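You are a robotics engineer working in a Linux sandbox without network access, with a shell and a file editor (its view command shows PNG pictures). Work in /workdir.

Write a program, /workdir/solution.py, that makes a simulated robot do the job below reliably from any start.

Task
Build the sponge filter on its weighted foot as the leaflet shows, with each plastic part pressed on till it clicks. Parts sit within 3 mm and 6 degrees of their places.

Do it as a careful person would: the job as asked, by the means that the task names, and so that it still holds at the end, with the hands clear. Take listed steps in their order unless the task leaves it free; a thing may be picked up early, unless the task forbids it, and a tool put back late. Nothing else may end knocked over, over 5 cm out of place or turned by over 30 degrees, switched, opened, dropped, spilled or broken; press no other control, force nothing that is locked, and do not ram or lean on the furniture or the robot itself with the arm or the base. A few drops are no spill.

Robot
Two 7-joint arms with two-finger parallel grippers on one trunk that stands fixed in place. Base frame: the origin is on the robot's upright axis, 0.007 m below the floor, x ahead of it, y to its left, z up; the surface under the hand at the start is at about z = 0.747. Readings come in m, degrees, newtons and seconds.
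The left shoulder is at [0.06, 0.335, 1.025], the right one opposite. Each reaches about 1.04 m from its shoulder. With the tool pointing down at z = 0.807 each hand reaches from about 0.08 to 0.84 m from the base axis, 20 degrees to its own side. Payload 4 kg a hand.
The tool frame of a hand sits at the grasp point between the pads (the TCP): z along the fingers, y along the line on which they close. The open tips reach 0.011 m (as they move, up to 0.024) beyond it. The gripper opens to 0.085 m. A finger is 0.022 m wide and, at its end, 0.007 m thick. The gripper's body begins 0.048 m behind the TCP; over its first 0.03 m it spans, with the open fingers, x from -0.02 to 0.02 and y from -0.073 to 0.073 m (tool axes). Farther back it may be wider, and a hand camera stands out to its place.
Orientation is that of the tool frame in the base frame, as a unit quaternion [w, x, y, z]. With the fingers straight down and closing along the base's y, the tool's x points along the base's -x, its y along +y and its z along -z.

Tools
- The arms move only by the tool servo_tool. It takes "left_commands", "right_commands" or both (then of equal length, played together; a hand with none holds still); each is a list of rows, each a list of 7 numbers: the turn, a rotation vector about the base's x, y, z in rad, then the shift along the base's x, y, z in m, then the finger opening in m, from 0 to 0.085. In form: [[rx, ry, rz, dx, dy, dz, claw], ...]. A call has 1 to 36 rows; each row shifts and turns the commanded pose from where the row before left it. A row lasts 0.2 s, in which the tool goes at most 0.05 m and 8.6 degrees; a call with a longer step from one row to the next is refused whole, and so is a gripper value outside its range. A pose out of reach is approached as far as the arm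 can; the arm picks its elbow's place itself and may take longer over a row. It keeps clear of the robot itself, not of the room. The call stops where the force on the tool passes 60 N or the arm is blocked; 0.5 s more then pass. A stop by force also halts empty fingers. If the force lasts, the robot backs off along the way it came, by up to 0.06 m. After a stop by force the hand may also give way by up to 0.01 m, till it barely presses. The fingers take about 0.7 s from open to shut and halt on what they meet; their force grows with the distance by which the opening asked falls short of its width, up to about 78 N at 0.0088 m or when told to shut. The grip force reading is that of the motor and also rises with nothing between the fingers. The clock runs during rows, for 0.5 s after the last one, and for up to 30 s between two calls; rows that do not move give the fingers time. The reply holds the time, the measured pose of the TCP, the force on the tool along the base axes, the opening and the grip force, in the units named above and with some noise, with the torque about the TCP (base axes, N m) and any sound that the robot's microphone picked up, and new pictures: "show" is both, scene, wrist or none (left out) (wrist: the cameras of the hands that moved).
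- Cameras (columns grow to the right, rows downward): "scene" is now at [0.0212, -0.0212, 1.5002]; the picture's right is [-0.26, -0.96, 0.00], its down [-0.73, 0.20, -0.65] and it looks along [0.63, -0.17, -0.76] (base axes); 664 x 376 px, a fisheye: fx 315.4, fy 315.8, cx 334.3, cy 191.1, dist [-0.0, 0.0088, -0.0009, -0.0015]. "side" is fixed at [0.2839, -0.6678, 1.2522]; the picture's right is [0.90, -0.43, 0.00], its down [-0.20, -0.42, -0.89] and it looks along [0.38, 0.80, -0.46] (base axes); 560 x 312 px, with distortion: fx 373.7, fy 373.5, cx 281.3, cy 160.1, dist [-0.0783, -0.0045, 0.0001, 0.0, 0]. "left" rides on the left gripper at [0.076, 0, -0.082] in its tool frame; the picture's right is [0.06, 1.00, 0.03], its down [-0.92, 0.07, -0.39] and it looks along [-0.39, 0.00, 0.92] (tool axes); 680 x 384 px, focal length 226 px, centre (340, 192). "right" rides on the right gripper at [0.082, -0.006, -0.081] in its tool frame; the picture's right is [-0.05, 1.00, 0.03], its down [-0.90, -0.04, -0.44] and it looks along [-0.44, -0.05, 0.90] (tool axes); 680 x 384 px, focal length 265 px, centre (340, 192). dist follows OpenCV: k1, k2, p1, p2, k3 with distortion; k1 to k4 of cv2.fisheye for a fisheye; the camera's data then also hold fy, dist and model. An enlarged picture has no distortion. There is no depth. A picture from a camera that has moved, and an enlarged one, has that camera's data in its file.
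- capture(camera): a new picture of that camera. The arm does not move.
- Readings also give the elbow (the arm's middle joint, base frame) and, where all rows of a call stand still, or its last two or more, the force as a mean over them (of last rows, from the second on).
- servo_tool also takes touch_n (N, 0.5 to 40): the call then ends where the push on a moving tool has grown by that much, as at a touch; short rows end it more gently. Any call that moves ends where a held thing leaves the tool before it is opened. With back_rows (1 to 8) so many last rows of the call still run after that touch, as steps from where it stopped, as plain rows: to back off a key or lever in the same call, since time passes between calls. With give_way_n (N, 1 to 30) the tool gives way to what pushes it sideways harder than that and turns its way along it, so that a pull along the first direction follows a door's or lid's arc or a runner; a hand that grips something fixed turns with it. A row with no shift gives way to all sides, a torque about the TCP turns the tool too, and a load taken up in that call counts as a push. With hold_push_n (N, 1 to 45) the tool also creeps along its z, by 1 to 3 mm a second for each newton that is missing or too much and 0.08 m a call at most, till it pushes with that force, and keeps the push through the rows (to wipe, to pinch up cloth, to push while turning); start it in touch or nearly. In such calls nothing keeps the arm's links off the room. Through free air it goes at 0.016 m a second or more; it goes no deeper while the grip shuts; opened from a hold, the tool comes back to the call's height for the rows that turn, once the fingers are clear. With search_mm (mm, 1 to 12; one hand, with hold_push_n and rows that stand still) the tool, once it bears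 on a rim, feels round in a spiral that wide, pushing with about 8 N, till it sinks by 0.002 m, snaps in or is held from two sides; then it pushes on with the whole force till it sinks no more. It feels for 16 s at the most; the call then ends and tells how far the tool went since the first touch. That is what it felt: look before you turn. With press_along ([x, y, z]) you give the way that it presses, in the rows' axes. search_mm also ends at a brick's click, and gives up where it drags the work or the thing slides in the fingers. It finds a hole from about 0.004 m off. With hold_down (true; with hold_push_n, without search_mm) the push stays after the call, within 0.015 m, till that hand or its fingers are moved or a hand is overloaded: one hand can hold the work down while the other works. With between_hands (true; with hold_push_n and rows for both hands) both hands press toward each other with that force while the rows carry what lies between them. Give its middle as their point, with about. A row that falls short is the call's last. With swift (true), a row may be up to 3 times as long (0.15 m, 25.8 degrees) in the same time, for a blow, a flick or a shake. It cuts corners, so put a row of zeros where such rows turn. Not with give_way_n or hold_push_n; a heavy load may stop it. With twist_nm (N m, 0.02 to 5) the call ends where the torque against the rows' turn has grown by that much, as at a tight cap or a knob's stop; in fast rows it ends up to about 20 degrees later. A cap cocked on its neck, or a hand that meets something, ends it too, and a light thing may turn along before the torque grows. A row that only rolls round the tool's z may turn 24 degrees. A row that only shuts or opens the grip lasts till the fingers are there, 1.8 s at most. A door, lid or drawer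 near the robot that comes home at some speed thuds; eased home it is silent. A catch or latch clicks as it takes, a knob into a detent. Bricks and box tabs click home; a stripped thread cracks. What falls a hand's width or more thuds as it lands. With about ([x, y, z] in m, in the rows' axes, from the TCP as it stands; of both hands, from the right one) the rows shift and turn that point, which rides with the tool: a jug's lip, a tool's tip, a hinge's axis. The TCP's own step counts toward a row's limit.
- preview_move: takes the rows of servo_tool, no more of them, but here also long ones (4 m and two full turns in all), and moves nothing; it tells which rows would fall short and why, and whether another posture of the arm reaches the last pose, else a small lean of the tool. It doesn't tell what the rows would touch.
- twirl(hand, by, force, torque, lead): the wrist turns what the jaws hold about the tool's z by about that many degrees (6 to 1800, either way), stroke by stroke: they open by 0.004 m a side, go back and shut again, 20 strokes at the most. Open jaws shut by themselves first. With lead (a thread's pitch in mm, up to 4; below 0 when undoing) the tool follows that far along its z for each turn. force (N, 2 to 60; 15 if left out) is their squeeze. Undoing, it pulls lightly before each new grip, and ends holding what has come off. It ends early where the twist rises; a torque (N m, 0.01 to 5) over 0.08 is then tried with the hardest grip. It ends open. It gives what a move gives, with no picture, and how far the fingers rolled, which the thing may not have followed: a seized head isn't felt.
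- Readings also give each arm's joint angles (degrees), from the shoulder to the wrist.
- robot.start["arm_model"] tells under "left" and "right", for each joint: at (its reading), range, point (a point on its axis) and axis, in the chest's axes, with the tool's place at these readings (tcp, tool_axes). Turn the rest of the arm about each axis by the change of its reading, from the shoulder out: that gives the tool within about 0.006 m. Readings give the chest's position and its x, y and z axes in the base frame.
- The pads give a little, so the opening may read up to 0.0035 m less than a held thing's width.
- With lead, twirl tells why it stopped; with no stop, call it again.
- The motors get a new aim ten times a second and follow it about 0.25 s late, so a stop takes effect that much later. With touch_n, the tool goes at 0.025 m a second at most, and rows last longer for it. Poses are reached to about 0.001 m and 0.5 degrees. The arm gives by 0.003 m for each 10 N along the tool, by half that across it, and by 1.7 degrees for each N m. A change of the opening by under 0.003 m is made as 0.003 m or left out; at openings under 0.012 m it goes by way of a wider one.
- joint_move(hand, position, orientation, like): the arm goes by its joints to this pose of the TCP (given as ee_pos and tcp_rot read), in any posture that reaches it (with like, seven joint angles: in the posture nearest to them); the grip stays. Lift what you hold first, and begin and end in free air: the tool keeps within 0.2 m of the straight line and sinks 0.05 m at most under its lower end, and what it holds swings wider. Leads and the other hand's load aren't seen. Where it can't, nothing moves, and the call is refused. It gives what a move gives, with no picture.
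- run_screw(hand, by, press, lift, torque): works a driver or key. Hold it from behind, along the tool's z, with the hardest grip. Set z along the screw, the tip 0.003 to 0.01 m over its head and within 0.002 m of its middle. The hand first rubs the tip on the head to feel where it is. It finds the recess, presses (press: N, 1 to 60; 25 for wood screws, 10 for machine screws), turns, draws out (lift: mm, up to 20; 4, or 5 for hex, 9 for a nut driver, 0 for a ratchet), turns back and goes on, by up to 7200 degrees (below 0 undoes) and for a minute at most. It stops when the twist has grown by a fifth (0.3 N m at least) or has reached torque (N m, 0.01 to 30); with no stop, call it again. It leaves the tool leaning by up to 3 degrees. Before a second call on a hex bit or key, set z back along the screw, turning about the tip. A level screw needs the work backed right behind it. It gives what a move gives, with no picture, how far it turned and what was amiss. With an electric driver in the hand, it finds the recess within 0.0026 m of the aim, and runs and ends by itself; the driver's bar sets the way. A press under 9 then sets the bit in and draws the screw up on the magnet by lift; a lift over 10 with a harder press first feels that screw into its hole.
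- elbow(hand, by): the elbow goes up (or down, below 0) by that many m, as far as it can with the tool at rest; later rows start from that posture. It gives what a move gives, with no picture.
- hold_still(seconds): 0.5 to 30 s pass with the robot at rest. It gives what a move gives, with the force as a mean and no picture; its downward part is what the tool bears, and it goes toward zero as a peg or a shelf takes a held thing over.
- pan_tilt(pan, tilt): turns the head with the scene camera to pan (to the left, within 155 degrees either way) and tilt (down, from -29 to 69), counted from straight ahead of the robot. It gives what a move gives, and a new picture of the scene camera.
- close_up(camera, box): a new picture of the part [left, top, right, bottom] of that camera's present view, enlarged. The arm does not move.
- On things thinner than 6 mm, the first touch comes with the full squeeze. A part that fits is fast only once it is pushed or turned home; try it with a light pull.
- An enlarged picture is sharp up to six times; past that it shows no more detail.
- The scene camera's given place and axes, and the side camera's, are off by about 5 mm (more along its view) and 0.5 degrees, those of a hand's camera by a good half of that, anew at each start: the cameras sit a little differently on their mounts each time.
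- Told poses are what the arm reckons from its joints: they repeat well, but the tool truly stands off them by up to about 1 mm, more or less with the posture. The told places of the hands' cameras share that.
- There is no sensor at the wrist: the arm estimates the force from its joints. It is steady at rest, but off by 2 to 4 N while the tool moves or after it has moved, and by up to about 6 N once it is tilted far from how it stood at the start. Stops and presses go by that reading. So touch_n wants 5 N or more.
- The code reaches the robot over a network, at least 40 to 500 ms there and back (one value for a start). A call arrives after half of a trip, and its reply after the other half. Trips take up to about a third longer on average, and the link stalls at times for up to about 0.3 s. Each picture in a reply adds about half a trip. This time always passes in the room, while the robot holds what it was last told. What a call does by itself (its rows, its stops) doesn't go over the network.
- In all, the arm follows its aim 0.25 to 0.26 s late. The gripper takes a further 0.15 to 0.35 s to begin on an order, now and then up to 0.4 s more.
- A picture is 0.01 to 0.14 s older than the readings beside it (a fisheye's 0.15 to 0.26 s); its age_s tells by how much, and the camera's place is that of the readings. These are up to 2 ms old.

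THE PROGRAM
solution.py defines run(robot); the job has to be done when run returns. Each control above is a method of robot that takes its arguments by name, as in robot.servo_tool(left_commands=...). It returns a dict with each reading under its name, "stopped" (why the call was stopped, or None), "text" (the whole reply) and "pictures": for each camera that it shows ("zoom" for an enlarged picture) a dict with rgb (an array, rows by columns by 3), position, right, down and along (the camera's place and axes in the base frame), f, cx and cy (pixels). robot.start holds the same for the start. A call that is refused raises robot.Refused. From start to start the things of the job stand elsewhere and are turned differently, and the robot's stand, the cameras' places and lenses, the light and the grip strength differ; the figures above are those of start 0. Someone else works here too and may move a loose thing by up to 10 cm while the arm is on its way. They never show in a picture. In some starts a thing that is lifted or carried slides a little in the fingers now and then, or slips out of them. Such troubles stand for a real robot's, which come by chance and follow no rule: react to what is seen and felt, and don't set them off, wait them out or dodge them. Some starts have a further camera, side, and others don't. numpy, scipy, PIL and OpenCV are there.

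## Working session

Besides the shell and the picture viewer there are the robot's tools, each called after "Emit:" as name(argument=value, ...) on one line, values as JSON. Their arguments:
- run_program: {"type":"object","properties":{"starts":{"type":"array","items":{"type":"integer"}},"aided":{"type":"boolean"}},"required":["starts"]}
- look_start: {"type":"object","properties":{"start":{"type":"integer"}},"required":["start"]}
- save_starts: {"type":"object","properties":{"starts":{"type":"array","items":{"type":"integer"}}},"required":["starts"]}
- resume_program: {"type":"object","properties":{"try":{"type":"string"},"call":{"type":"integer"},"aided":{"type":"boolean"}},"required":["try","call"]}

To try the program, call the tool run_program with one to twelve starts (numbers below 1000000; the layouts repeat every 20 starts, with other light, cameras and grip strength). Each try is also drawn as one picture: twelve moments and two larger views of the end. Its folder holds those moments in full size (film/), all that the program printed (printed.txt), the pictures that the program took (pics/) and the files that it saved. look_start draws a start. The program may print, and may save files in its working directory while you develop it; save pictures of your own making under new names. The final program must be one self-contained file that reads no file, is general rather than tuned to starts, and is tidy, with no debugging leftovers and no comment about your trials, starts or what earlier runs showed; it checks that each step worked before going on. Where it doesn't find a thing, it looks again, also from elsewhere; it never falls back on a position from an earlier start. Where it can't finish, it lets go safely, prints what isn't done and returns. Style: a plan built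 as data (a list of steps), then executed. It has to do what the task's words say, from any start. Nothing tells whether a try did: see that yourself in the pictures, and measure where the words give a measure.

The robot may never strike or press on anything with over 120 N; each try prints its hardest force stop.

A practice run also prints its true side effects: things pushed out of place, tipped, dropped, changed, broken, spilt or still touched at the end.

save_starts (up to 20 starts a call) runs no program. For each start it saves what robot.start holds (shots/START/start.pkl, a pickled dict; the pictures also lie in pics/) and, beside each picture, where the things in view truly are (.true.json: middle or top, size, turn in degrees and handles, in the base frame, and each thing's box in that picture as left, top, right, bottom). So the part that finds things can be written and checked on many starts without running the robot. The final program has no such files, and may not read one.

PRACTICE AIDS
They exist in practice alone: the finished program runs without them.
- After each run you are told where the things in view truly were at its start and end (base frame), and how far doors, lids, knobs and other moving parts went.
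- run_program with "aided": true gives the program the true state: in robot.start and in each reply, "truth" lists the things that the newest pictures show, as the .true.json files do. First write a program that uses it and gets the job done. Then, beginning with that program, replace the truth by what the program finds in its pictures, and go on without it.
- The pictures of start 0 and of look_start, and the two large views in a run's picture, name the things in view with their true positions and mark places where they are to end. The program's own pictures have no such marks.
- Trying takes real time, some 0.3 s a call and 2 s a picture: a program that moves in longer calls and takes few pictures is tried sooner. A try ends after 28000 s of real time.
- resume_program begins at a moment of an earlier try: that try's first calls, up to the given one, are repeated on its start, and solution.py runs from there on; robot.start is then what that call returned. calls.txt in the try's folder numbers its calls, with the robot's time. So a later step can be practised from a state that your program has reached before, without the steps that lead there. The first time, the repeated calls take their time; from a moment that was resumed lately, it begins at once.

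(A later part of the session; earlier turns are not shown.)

```bash
cd /workdir; wc -l dev/src/*.py; cat dev/src/30_things.py
```

```text
   219 dev/src/10_geometry.py
   269 dev/src/20_vision.py
   122 dev/src/30_things.py
   215 dev/src/40_finding.py
   150 dev/src/50_scene.py
   482 dev/src/60_robot.py
   108 dev/src/70_grasping.py
   199 dev/src/80_surveying.py
   303 dev/src/90_building.py
  2067 total
# ---------------------------------------------------------------- the things of the job and the plan

@dataclass
class Pinch:
    """A hold for the pads: across this width, anywhere from low to high on the frame's z (all in mm)."""

    width: float
    low: float
    high: float
    azimuths: range = range(0, 360, 15)
    frame: Pose = Pose()


def by_the_ends(length):
    return Pinch(length, -4, 4, range(0, 360, 180), Pose(np.c_[-Y, Z, -X], Z * length * MM / 2))


@dataclass(eq=False)
class Thing:
    """Rests are the (tilt, spin) in which it can lie on a level; leans are those that an edge or a fall may add.

    Squeeze is by how much the opening asked falls short of its width when it is carried.
    """

    name: str
    shape: Shape
    colour: object
    rests: tuple
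    leans: tuple = ()
    pinches: tuple = ()
    squeeze: float = 7 * MM
    round: bool = True
    reversible: bool = False
    soft: bool = False

    def turns(self, tilt, spin, step=12):
        if self.round:
            step /= max(np.sin(np.radians(tilt)), 1e-3)
        circuit = 180 if self.reversible and tilt % 90 == 0 else 360
        return [turn(Z, yaw) @ turn(Y, tilt) @ turn(Z, spin) for yaw in np.arange(0, circuit, step)]

    @property
    def end_for_end(self):
        return Pose().turned(turn(X, 180), self.shape.middle)


def ring(name, height, colour, **traits):
    shape = Shape(Round([(28.5, 0), (28.5, height)], [(13, 0), (13, height)]))
    return Thing(name, shape, colour, (UPRIGHT, LYING), ((15, 0),), (Pinch(57, 1, height - 1), by_the_ends(height)),
                 reversible=True, **traits)


UPRIGHT, LYING, UPSIDE_DOWN = (0, 0), (90, 0), (180, 0)
DARK = colour_within((-3, -0.7), (-0.14, 0.14), (-0.1, 0.22))
GREEN = colour_within((-2, -0.2), (-1.3, -0.25), (-0.9, -0.1))

FOOT = Thing("weighted foot", Shape(Round([(42, 0), (45, 3), (45, 11), (40, 16), (7, 16), (7, 27), (6, 28)])),
             colour_within((-3, -0.35), (-0.14, 0.1), (-0.02, 0.22)), (UPRIGHT,))
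CORE = Thing("slotted core", Shape(Round([(10.8, 0), (10.8, 99.2), (10, 100)], [(8, 0), (8, 100)])),
             GREEN, (UPRIGHT, LYING), pinches=(Pinch(21.6, 45, 98),))
CERAMIC = ring("ceramic ring", 20, colour_within((-0.3, 0.6), (0.02, 0.13), (-0.26, -0.09)))
COARSE = ring("coarse sponge", 36, colour_within((-2, 0), (-1.5, -0.4), (0.5, 1.2)), squeeze=5.5 * MM, soft=True)
FINE = ring("fine sponge", 28, DARK, squeeze=5.5 * MM, soft=True)
STONE = Thing("air stone", Shape(Round([(5, 0), (6, 1), (6, 29), (5, 30)])),
              colour_within((-1.2, 0.4), (-0.7, -0.28), (0.16, 0.44)), (UPRIGHT, LYING), ((72, 0),),
              (Pinch(12, 8, 29), by_the_ends(30)), reversible=True)
CAP = Thing("sponge cap",
            Shape(Round([(23, 0), (23, 4), (15, 4), (15, 29), (12, 32), (7.5, 32), (7.5, 41), (6.5, 42)], [(5.5, 42)])),
            GREEN, (UPRIGHT, (108, 0)), ((15, 0), (88, 0), (128, 0), UPSIDE_DOWN), (Pinch(30, 6, 29),), soft=True)
TUBE = Thing("lift tube", Shape(Round([(10, 0), (10, 56)], [(8.5, 0), (8.5, 56)])),
             colour_within((-0.8, 0.4), (-0.55, -0.17), (-0.4, -0.06)), (LYING, UPRIGHT), ((76, 0),),
             (Pinch(20, 8, 54), by_the_ends(56)), reversible=True)
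SPOUT = Thing("outlet spout",
              Shape(Round([(13.5, 0), (13.5, 29.4), (11, 32), (4, 32), (4, 39), (3, 40)], [(11.5, 0)]),
                    Round([(7.75, 5), (7.75, 28.1)], [(5.75, 28.1)], Pose(turn(Y, 90), 20 * MM * Z))),
              DARK, ((90, 79), (90, -79), UPRIGHT),
              ((110, 80), (110, -80), (130, 75), (130, -75), (70, 80), (70, -80), (90, 180), (40, 0), (150, 0)),
              (Pinch(41.6, 14, 26, range(90, 360, 180), Pose(p=7.3 * MM * X)), Pinch(27, 1, 28), by_the_ends(40)),
              round=False)
INLET = Thing("air inlet", Shape(Round([(8, 0), (8, 13), (4, 15), (2.2, 15), (2.2, 20), (2.8, 20), (1.9, 26)], [(5.2, 0)])),
              colour_within((-2, 0.3), (0.5, 2), (-1.7, 0.5)), (LYING, UPRIGHT), ((70, 0), (115, 0)),
              (Pinch(16, 1, 13), by_the_ends(26)))
RINGS = CERAMIC, COARSE, FINE
PARTS = FOOT, COARSE, FINE, CERAMIC, CORE, CAP, SPOUT, TUBE, STONE, INLET

BOARD_HEIGHT = 9 * MM
BOARDS = tuple(Thing("board", Shape(Block((-80, -105, 0), (80, 105, 9)), grain=3 * MM),
                     colour_within((-1, -0.15), (0.13, 0.33), (-0.55, -0.1)), (UPRIGHT,), round=False, reversible=True)
               for _ in range(2))
PEGS = Shape(*(Round([(6.5, 9), (6.5, 17)], pose=Pose(p=(x, 0.073, 0))) for x in (-0.04, 0.04)))

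LEAFLET = Shape(Block((-210, 0, 0), (210, 3, 300)), grain=5 * MM)
LEAFLET_LEAN = 28
PANELS = np.array([(x, 0, z) for z in (225, 138, 51) for x in (-150, -50, 50, 150)]) * MM
RING_PANELS = 3, 4, 5


@dataclass
class Step:
    """A part goes on from above: its lower end meets the filter at the mouth and is home at the seat.

    Both are heights over the foot's underside.
    """

    part: Thing
    mouth: float
    seat: float
    clicks: bool


def build_plan(rings):
    """The leaflet's steps, with the rings in this order."""
    ring_seats = 16 * MM + np.cumsum([0] + [part.shape.height for part in rings])
    return [
        Step(CORE, 28 * MM, 16 * MM, clicks=True),
        *(Step(part, 116 * MM, seat, clicks=False) for part, seat in zip(rings, ring_seats)),
        Step(STONE, 116 * MM, 98 * MM, clicks=False),
        Step(CAP, 128 * MM, 101 * MM, clicks=True),
        Step(TUBE, 143 * MM, 133 * MM, clicks=True),
        Step(SPOUT, 189 * MM, 179 * MM, clicks=True),
        Step(INLET, 219 * MM, 211 * MM, clicks=True),
    ]
```

```bash
cd /workdir; cat dev/src/90_building.py
```

```text
# ---------------------------------------------------------------- building

ATTEMPTS = 6
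TURN_OVERS = 3
HOVER = 4 * MM
ENTRY = 5 * MM
EASING = 3.2 * MM
HOME_WITHIN = 2.5 * MM
GENTLE_FORCE, CLICK_FORCE = 10, 50
PULL_FORCE, HOLD_FORCE = 60, 47


class Builder:
    def __init__(self, robot):
        self.link, self.scene = Link(robot), Scene()
        self.hands = left, right = [Hand(self.link, self.scene, side) for side in ("left", "right")]
        left.other, right.other = right, left
        self.surveyor = Surveyor(self.link, self.scene, self.hands)
        self.tried, self.turn_overs = [], 0

    def persist(self, action):
        """Do the action; after a setback, free the hands and try it anew."""
        for attempts_left in reversed(range(ATTEMPTS)):
            try:
                return action()
            except Setback as setback:
                print(f"Setback: {setback}.")
                self.free_hands()
                if not attempts_left:
                    raise

    def free_hands(self):
        for hand in self.hands:
            with suppress(Setback):
                if hand.load:
                    hand.glide(hand.raised(hand.pose))
                    self.set_down(hand, hand.load.source)
            with suppress(Setback):
                if hand.load:
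                    hand.feel_down_to(hand.pose.shifted((self.scene.level - hand.pose.p[2]) * Z))
                    self.let_go(hand)
                hand.glide(hand.raised(hand.pose))

    def withdraw(self):
        for hand in self.hands * 2:
            with suppress(Setback):
                hand.park()

    def perform(self, step):
        """Put the step's part on, and see and hear that it is home. Tells whether it is.

        If it sits home and yet won't click, and the part under it could be on by its wrong end, it is taken off
        again, so that the step before can be done anew.
        """
        scene, part, clicks, onlooker = self.scene, step.part, None, None

        def attempt():
            nonlocal clicks, onlooker
            pose = onlooker and Watcher(scene, onlooker, step).inspect()
            if pose is None:
                onlooker = None
                grasp = self.turn_over(step) if part is scene.socket else self.fetch(step)
                clicks, onlooker = self.link.clicks, grasp.hand.other
                pose = self.mount(step, grasp)
            for pushes_left in reversed(range(3)):
                if pose is None:
                    raise Setback(f"the {part.name} is not on the filter")
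                scene.measured[part], seated = scene.foot @ pose, pose.p[2] < step.seat + HOME_WITHIN
                if seated and (self.link.clicks > clicks or not step.clicks):
                    scene.add(step, pose)
                    return True
                if pushes_left:
                    pose = self.push(step, pose)
            if not (seated and scene.socket.reversible and self.turn_overs < TURN_OVERS):
                raise Setback(f"the {part.name} does not go home")
            self.move_aside([part])
            self.turn_overs += 1
            return False

        return self.persist(attempt)

    # into the hand

    def mounting_grasp(self, step, hands, poses, facing=None):
        seats = [self.scene.foot @ Pose(turn(Z, yaw), step.seat * Z) for yaw in range(0, 360, 10)]
        return plan_grasp(self.scene, hands, step.part, poses, MOUNTING_SLANTS, lambda pose: seats,
                          step.mouth - step.seat + 0.03, self.tried, facing)

    def fetch(self, step):
        """Take the part in a grasp with which it can be put on. Where there is none, first make room."""
        scene, part = self.scene, step.part
        for _ in range(3):
            self.surveyor.locate(part)
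            if grasp := self.mounting_grasp(step, self.hands, alike_poses(part, scene.measured[part])):
                self.pick(grasp)
                return grasp
            self.move_aside([part, *scene.neighbours(part, 0.06)])
        raise Setback(f"there is no way to take the {part.name}")

    def move_aside(self, parts):
        """Set the first of these parts that can be taken down on a free spot."""
        scene = self.scene
        spots = scene.free_spots()
        for part in filter(scene.measured.get, parts):
            def goals_from(pose):
                tilt = angle_between(Z, pose.z)
                rests = [rest[0] for rest in part.rests] + [180] * part.reversible
                R = pose.tilted_to(min(rests, key=lambda rest: abs(rest - tilt)))
                return [part.shape.centred(turn(Z, yaw) @ R, spot + (part.shape.rest_height(R) + MM) * Z)
                        for spot in spots for yaw in range(0, 360, 30)]

            poses = alike_poses(part, scene.measured[part])
            if grasp := plan_grasp(scene, self.hands, part, poses, ANY_SLANTS, goals_from, 0.06, self.tried):
                self.pick(grasp)
                grasp.hand.load.source = grasp.goal
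                return self.set_down(grasp.hand, grasp.goal)
        raise Setback(f"there is no room to take the {parts[0].name}")

    def take_hold(self, grasp):
        hand, part, tool = grasp.hand, grasp.part, grasp.tool
        self.tried.append(grasp)
        hand.grip(grasp.opening)
        rise = hand.raised(tool).p - tool.p
        hand.travel(tool.shifted(rise))
        pose = self.surveyor.look_again(hand, part, grasp.pose)
        hand.glide((pose @ grasp.hold).shifted(rise))
        if not hand.feel_down_to(pose @ grasp.hold):
            raise Setback(f"something is in the way to the {part.name}")
        pose = self.surveyor.look_again(hand, part, pose)
        if not hand.is_at(pose @ grasp.hold, 6 * MM):
            raise Setback(f"the {part.name} is not between the fingers")
        hand.glide(Pose(hand.pose.R, pose @ grasp.hold.p))
        hand.grip(grasp.width - part.squeeze)
        hand.load = Load(part, grasp.hold.inverse, grasp.width, grasp.opening, hand.pose @ grasp.hold.inverse)

    def pick(self, grasp):
        hand = grasp.hand
        hand.other.park()
        self.take_hold(grasp)
        self.scene.forget(grasp.part)
        hand.glide(hand.raised(hand.pose))
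        hand.check_load()

    def turn_over(self, step):
        """Pull the step's part off the filter, which the other hand holds down, to put it on by its other end.

        The nearer arm pulls, reaching straight out with its elbow to the side: that way its shoulder lifts the most.
        """
        scene, part = self.scene, step.part
        hand = self.surveyor.hand_for(scene.foot.p)
        Watcher(scene, hand.other, step)
        facing = turn(Z, -22 * hand.outward) @ level_part(scene.foot.p - hand.arm.shoulder)
        grasp = self.mounting_grasp(step, [hand], [scene.foot @ scene.built[part] @ part.end_for_end], facing)
        if grasp is None:
            raise Setback(f"there is no way to turn the {part.name} over")
        hand.park()
        point = self.steady(hand.other, scene.fast[-2], heading_of(grasp.tool.z))
        try:
            hand.arm.swivel = 90 * hand.outward
            self.take_hold(grasp)
            hand.pull_off(point, PULL_FORCE, HOLD_FORCE)
            if hand.load:
                scene.remove_socket()
        finally:
            hand.arm.swivel = 0
            self.let_go(hand.other, 0.08)
        if not hand.load:
            raise Setback(f"the {part.name} does not come off")
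        return grasp

    def steady(self, hand, part, across):
        """Take a part of the filter with a level hand, from across this heading. Gives the point between the pads."""
        pinch, pose = part.pinches[0], self.scene.foot @ self.scene.built[part]
        point, gap = pose @ ((pinch.low + pinch.high + 3) / 2 * MM * Z), pinch.width + 20
        turns = [pointing(across - apart * hand.outward, 90) for apart in range(95, 180, 10)]
        _, tool = self.easiest_stance([hand], turns, gap, point, 0.012 * Z)
        hand.grip(gap * MM)
        hand.travel(hand.raised(tool))
        if not hand.feel_down_to(tool):
            raise Setback(f"something is in the way to the {part.name}")
        hand.grip(0)
        hand.load = Load(part, tool.inverse @ pose, pinch.width * MM, gap * MM, pose)
        return point

    def set_down(self, hand, pose):
        tool = pose @ hand.load.pose.inverse
        hand.travel(hand.raised(tool))
        hand.feel_down_to(tool)
        self.scene.measured[hand.load.part] = hand.pose @ hand.load.pose
        self.let_go(hand)

    def let_go(self, hand, back=0.045):
        """Open the fingers and draw them back from the part, then up."""
        opening, hand.load = hand.load.opening, None
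        hand.grip(opening)
        hand.glide(hand.pose.shifted(0.005 * Z - back * hand.pose.z))
        hand.glide(hand.raised(hand.pose))

    # from the hand onto the filter

    def approach(self, step, hand, tool):
        """Bring the hand into free air over this pose at the filter. Gives the other hand as its watcher."""
        way = [tool.shifted(height * Z) @ hand.points() for height in (step.seat - step.mouth, 0, 0.05)]
        hand.travel(hand.raised(tool))
        return Watcher(self.scene, hand.other, step, heading_of(forward_of(tool)), way)

    def mount(self, step, grasp):
        """Put the held part on and press it home. Gives its pose on the foot as it is then seen."""
        hand, scene = grasp.hand, self.scene
        for attempts_left in reversed(range(4)):
            try:
                watcher = self.enter(step, hand, grasp.goal.R)
                break
            except Setback:
                if not (hand.load and attempts_left):
                    raise
                hand.glide(hand.raised(hand.pose))
        end = (hand.pose @ hand.load.pose).p
        depth = end[2] - scene.foot.p[2] - step.seat
        if step.clicks:
            hand.press(end, depth + 3 * MM, CLICK_FORCE, clench=True)
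        else:
            hand.press(end, depth - 0.5 * MM, GENTLE_FORCE)
        scene.measured[step.part] = hand.pose @ hand.load.pose
        self.let_go(hand)
        return watcher.inspect()

    def enter(self, step, hand, R):
        """Bring the part, turned by R, in line with the filter and start it on. Gives the watcher.

        The grip on a soft part is eased, so that its bore is round.
        """
        scene = self.scene

        def over():
            return Pose(R, scene.foot.p + (step.mouth + HOVER) * Z) @ hand.load.pose.inverse

        watcher = self.approach(step, hand, over())
        if step.part.soft:
            hand.grip(hand.load.width - step.part.squeeze + EASING)
        watcher.measure_load()
        home = over().shifted((step.seat - step.mouth) * Z)
        skin = gripper(round(hand.load.width / MM))[2].skin
        if scene.relief().clearance(skin @ home.R.T, home.p, 0)[0] < 0 or hand.arm.strain(home) == np.inf:
            raise Setback(f"the {step.part.name} has slid too far in the fingers")
        hand.glide(over().shifted(5 * MM * Z))
        for _ in range(4):
            hand.glide(over())
            watcher.measure_load()
            if hand.is_at(over(), 1.5 * MM):
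                break
        else:
            raise Setback(f"the {step.part.name} does not come in line with the filter")
        hand.glide(over())
        clicks = self.link.clicks
        sunk = hand.press((hand.pose @ hand.load.pose).p, HOVER + ENTRY, GENTLE_FORCE)
        if sunk < HOVER + ENTRY / 2 and self.link.clicks == clicks:
            raise Setback(f"the {step.part.name} catches on the rim")
        return watcher

    def easiest_stance(self, hands, turns, gap, point, contact):
        """The hand and the tool's pose that bring this contact on the tool to the point with the least strain."""
        relief, body = self.scene.relief(), gripper(gap)[1].skin
        tools = [Pose(R, point - R @ contact) for R in turns]
        stances = [(hand.arm.strain(tool, tool.shifted(0.04 * Z)), hand, tool) for hand in hands for tool in tools
                   if relief.clearance(body @ tool.R.T, tool.p, 8)[0] > 6 * MM]
        strain, hand, tool = min(stances, key=first, default=(np.inf, None, None))
        if strain == np.inf:
            raise Setback("there is no room for the hand at the filter")
        return hand, tool

    def push(self, step, pose):
        """Push the part down from above, a ring on both sides of the core. Gives its pose as it is then seen."""
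        top = self.scene.foot @ pose @ (step.part.shape.height * Z)
        gap, slant, inset = (32, 60, 0) if step.part in RINGS else (0, 90, 0.015)
        contact = np.array([-0.011, 0, finger_reach(gap * MM) - inset])
        turns = [pointing(heading, slant) for heading in range(-90, 91, 10)]
        hand, tool = self.easiest_stance(self.hands, turns, gap, top + HOVER * Z, contact)
        hand.grip(gap * MM)
        watcher = self.approach(step, hand, tool)
        hand.travel(hand.raised(tool))
        hand.feel_down_to(tool)
        hand.press(top, HOVER + pose.p[2] - step.seat + 5 * MM, CLICK_FORCE if step.clicks else GENTLE_FORCE)
        hand.glide(hand.raised(hand.pose))
        return watcher.inspect()


def run(robot):
    builder, plan, done = Builder(robot), build_plan(RINGS), 0
    try:
        plan = build_plan(builder.persist(builder.surveyor.begin))
        while done < len(plan):
            name = plan[done].part.name
            if builder.perform(plan[done]):
                print(f"The {name} is home.")
                done += 1
            else:
                print(f"The {name} does not click; the part under it is turned over.")
                done -= 1
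        print("The sponge filter is built.")
    except Setback as setback:
        print(f"Stopped, as {setback}. Not done: {', '.join(step.part.name for step in plan[done:])}.")
    builder.withdraw()
```

```bash
cd /workdir; cat dev/src/80_surveying.py
```

```text
# ---------------------------------------------------------------- looking round

HEAD_TILT = 47
HEAD_TILES = (0.17, 0.65), (-0.25, 0.21), (-0.72, -0.21)


def shift_in(picture, shape, pose, slack, colour=None):
    """By how much, across the line of sight, the picture shows the shape off this pose."""
    middle, pixel = pose @ shape.middle, max(shape.reach / 90, 0.4 * MM)
    ray = unit(middle - picture.camera.p)
    aside = unit(np.cross(ray, picture.camera.y))
    offsets = offsets_within((slack, slack), pixel) @ [aside, np.cross(ray, aside)]
    return search(shape, [replace(picture, doubt=0)], middle, [pose.R], offsets, colour, pixel)[0][1].p - pose.p


class Surveyor:
    """Keeps the scene up to date with the cameras of the head and of the hands."""

    def __init__(self, link, scene, hands):
        self.link, self.scene, self.hands = link, scene, hands
        self.head_correction = Pose()

    def begin(self):
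        """Find the leaflet, the foot and the table's height. Tells the order of the rings."""
        scene = self.scene
        if not scene.foot:
            for hand in self.hands:
                hand.calibrate()
            self.link.call("pan_tilt", pan=0, tilt=HEAD_TILT)
            self.locate_leaflet()
            sighting = self.locate(FOOT)
            scene.foot = Pose(p=scene.measured[FOOT].p)
            scene.level = scene.foot.p[2]
            scene.forget(FOOT)
            if sighting.eye[0] < WORK_AREA[0][0]:
                seen = sighting.middle_when(FOOT, scene.foot.R, scene.level)
                self.head_correction = Pose(p=scene.foot @ FOOT.shape.middle - seen)
        picture = self.locate_leaflet()
        return read_ring_order(picture, scene.leaflet)

    def head_view(self):
        for hand in self.hands:
            hand.park()
        return View(self.link, "scene", self.head_correction, self.scene.bare, screens=self.hands[0].screens(), doubt=0.7 * MM)

    def views_ahead(self):
        yield self.head_view()
        for hand in self.hands:
            hand.travel(Pose(pointing(-15 * hand.outward, 80), (0.6, 0.25 * hand.outward, 1.0)))
            yield hand.view(MM)

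    def locate_leaflet(self):
        """Find the leaflet and give a close-up of it."""
        scene = self.scene
        places = grid(spaced(0.6, 1.05, 0.008), spaced(-0.45, 0.45, 0.008), [scene.level])
        for view in self.views_ahead():
            pose = find_leaflet(view.close_up(grid((0.7, 1.1), (-0.55, 0.55), (scene.level, scene.level + 0.2))), places)
            if pose:
                picture = view.around(pose @ LEAFLET.middle, 0.28)
                scene.leaflet = fitted_leaflet(picture, pose)
                return picture
        raise Setback("the leaflet is not to be seen")

    def overviews(self, wanted):
        """Sightings of the wanted thing: twice from the head, which notes all else too, then from one place after another."""
        scene = self.scene
        for count in (1, 3):
            view = self.head_view()
            table = TableMap([view.close_up(grid((0.4, 0.7, 1.0), tile, [scene.level])) for tile in HEAD_TILES], scene.level)
            if scene.foot:
                scene.follow_filter(table.chart)
            yield scene.take_in(table)[wanted][:count]
        for point in grid((0.6, 0.8, 0.45), (-0.2, 0.2, 0, -0.45, 0.45), [scene.level]):
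            hand = self.hand_for(point)
            with suppress(Setback):
                hand.look_at(point, heading_of(point - hand.arm.shoulder), 60, distance=0.32)
                table = TableMap([hand.view(MM).whole.behind(*scene.screens())], scene.level)
                yield table.sightings(wanted)[:1]

    def hand_for(self, point):
        return min(self.hands, key=lambda hand: np.linalg.norm(point - hand.arm.shoulder))

    def locate(self, thing):
        """Find the thing, and measure it and what stands near it. Gives the sighting that led to it."""
        scene, tried = self.scene, []
        for sightings in self.overviews(thing):
            for sighting in sightings:
                if sighting.score > 0.35 and sum(np.linalg.norm(sighting.pose.p - place) < 0.03 for place in tried) < 2:
                    tried.append(sighting.pose.p)
                    if self.measure(thing, sighting):
                        for other in scene.neighbours(thing, 0.06):
                            if other not in scene.measured and scene.foot:
                                self.measure(other, scene.sighted[other][0])
                        return sighting
        raise Setback(f"the {thing.name} is not to be found")

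    def measure(self, thing, sighting):
        """Look at a sighted thing from two sides. Tells whether it is there."""
        scene, point = self.scene, sighting.pose @ thing.shape.middle
        scene.sighted[thing] = [sighting]
        hand, wholes, close_ups = self.hand_for(point), [], []
        try:
            for swing in (35, -35):
                hand.look_at(point, heading_of(point - hand.arm.shoulder) + swing * hand.outward, 55,
                             apart=32 * len(wholes), unlike=wholes[0].camera.p if wholes else None)
                view = hand.view(1.5 * MM)
                wholes.append(view.whole.behind(*scene.screens()))
                close_ups.append(view.around(point, thing.shape.reach + 0.025).behind(*scene.screens()))
        except Setback:
            return False
        if not scene.measure(thing, close_ups):
            return False
        for other in scene.neighbours(thing, 0.12) if scene.foot else ():
            middle = scene.sighted[other][0].pose @ other.shape.middle
            if other not in scene.measured and all(angle_between(middle - p.camera.p, p.camera.z) < 50 for p in wholes):
                scene.measure(other, wholes)
        return True

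    def look_again(self, hand, part, pose):
        """The pose of a part that the hand is about to take, as its camera now sees it."""
        picture = hand.view(0.7 * MM).around(pose @ part.shape.middle, part.shape.reach + 0.012)
        picture = picture.behind(*self.scene.screens(without=part))
        guesses = pose, pose.shifted(shift_in(picture, part.shape, pose, 8 * MM, part.colour))
        sure, pose = best_fit(part, guesses, [picture], shift=3 * MM, swing=1)
        if sure < 0.3:
            raise Setback(f"the {part.name} is no longer where it was")
        return pose


class Watcher:
    """A free hand that looks on at a step from across the heading of the working hand, and keeps off that hand's way."""

    def __init__(self, scene, hand, step, across=None, way=()):
        self.scene, self.hand, self.step, self.way = scene, hand, step, way
        self.heading = -hand.outward * WORKING_HEADING if across is None else across - hand.outward * 115
        self.take_place()

    def take_place(self, unlike=None):
        """Go where the filter is in view, see that it stands where it did, and bring the view to agree with its place."""
        scene, shape, before, worker = self.scene, self.scene.filter_shape(), self.scene.foot.p, self.hand.other
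        self.hand.look_at(before + self.step.mouth * Z, self.heading, 25, 0.24, 37, unlike, self.way)
        self.view = view = self.hand.view(0.7 * MM)
        held = [(worker.load.part.shape, worker.pose @ worker.load.pose)] if worker.load else []
        if not scene.follow_filter(replace(view.whole.behind(*held), doubt=MM)) or np.linalg.norm(scene.foot.p - before) > 0.012:
            raise Setback("the filter is not where it was")
        picture = replace(view.around(scene.foot @ shape.middle, shape.reach + 0.015).behind(*held), doubt=0.01 * MM)
        rough = scene.foot.shifted(shift_in(picture, shape, scene.foot, 0.01))
        view.correction = view.correction.shifted(scene.foot.p - refine([Fit(shape, rough, MM, 0.01)], [picture])[0].pose.p)

    def pictures(self, points):
        """Close-ups of these points and of the filter's top, from here and from a second place."""
        points = np.vstack([points, self.scene.top + grid((-0.03, 0.03), (-0.03, 0.03), (-0.035, 0))])
        picture = replace(self.view.close_up(points), screens=self.hand.screens())
        self.take_place(unlike=picture.camera.p)
        return [picture, self.view.close_up(points)]

    def part_near(self, guesses, pictures, **doubts):
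        """The pose of the part near one of the guesses, fitted together with the filter's top; None if it isn't there."""
        scene, socket, part = self.scene, self.scene.socket, self.step.part
        in_view = [picture.behind(*scene.screens()) for picture in pictures]
        sure, pose = best_fit(part, guesses, in_view, **doubts)
        if sure < (0.3 if colour_share(part, pose, in_view) > 0.25 else 0.48):
            return None
        rest = [(scene.filter_shape(without=socket), scene.foot)] if socket is not FOOT else []
        top, fit = refine([Fit(socket.shape, scene.foot @ scene.built[socket], 0.1 * MM, np.array([0.3, 0.3, 5])),
                           Fit(part.shape, pose, **doubts)], [picture.behind(*rest) for picture in pictures], 1.2 * MM)
        return fit.pose.shifted(scene.top - top.pose @ (socket.shape.height * Z))

    def measure_load(self):
        """See how the part sits in the working hand, in such a way that its place against the filter comes out true."""
        hand, part = self.hand.other, self.step.part
        shape, tool, held = part.shape, hand.pose, hand.pose @ hand.load.pose
        middle = held @ shape.middle
        points = middle + 1.4 * (held @ shape.corners - middle)
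        others, own = self.pictures(points), hand.view(2 * MM).close_up(points)
        in_view = [picture.behind(*self.scene.screens()) for picture in (own, *others)]
        turns = [turn(tool.y, angle) @ held.R for angle in spaced(-30, 30, np.degrees(1.2 * MM / shape.reach))]
        offsets = offsets_within((0.012, 0.004, 0.012), 0.6 * MM) @ tool.R.T
        hits = [hit for drop in (0, 0.018) for hit in search(shape, in_view, middle - drop * Z, turns, offsets, part.colour, 0.6 * MM)]
        guesses = best_poses(hits, 3)
        own = replace(own.shifted(-shift_in(own, shape, guesses[0], 3 * MM, part.colour)), doubt=MM)
        pose = self.part_near(guesses, [own, *others], shift=5 * MM, swing=np.array([0.5, 10, 0.5]), axes=tool.R)
        if pose is None:
            hand.check_load()
            raise Setback(f"the {part.name} sits badly in the fingers")
        hand.load.pose = tool.inverse @ pose

    def inspect(self):
        """The pose of the part on the foot; None if it isn't on the filter."""
        scene, step, part, shape = self.scene, self.step, self.step.part, self.step.part.shape
        self.take_place()
        span = np.vstack([circle(shape.radius + 0.005, z, 8) for z in (step.seat - 0.01, step.mouth + shape.height)])
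        pictures = self.pictures(scene.foot @ span)
        in_view = [picture.behind(*scene.screens()) for picture in pictures]
        offsets = offsets_within((0.003, 0.003, 0.007), 0.5 * MM)
        hits = [search(shape, in_view, scene.foot @ shape.middle + height * Z, part.turns(*UPRIGHT), offsets, part.colour, 0.6 * MM)[0]
                for height in spaced(step.seat, step.mouth, 0.012)]
        pose = self.part_near(best_poses(hits, 3), pictures, swing=10)
        return pose and scene.foot.inverse @ pose
```

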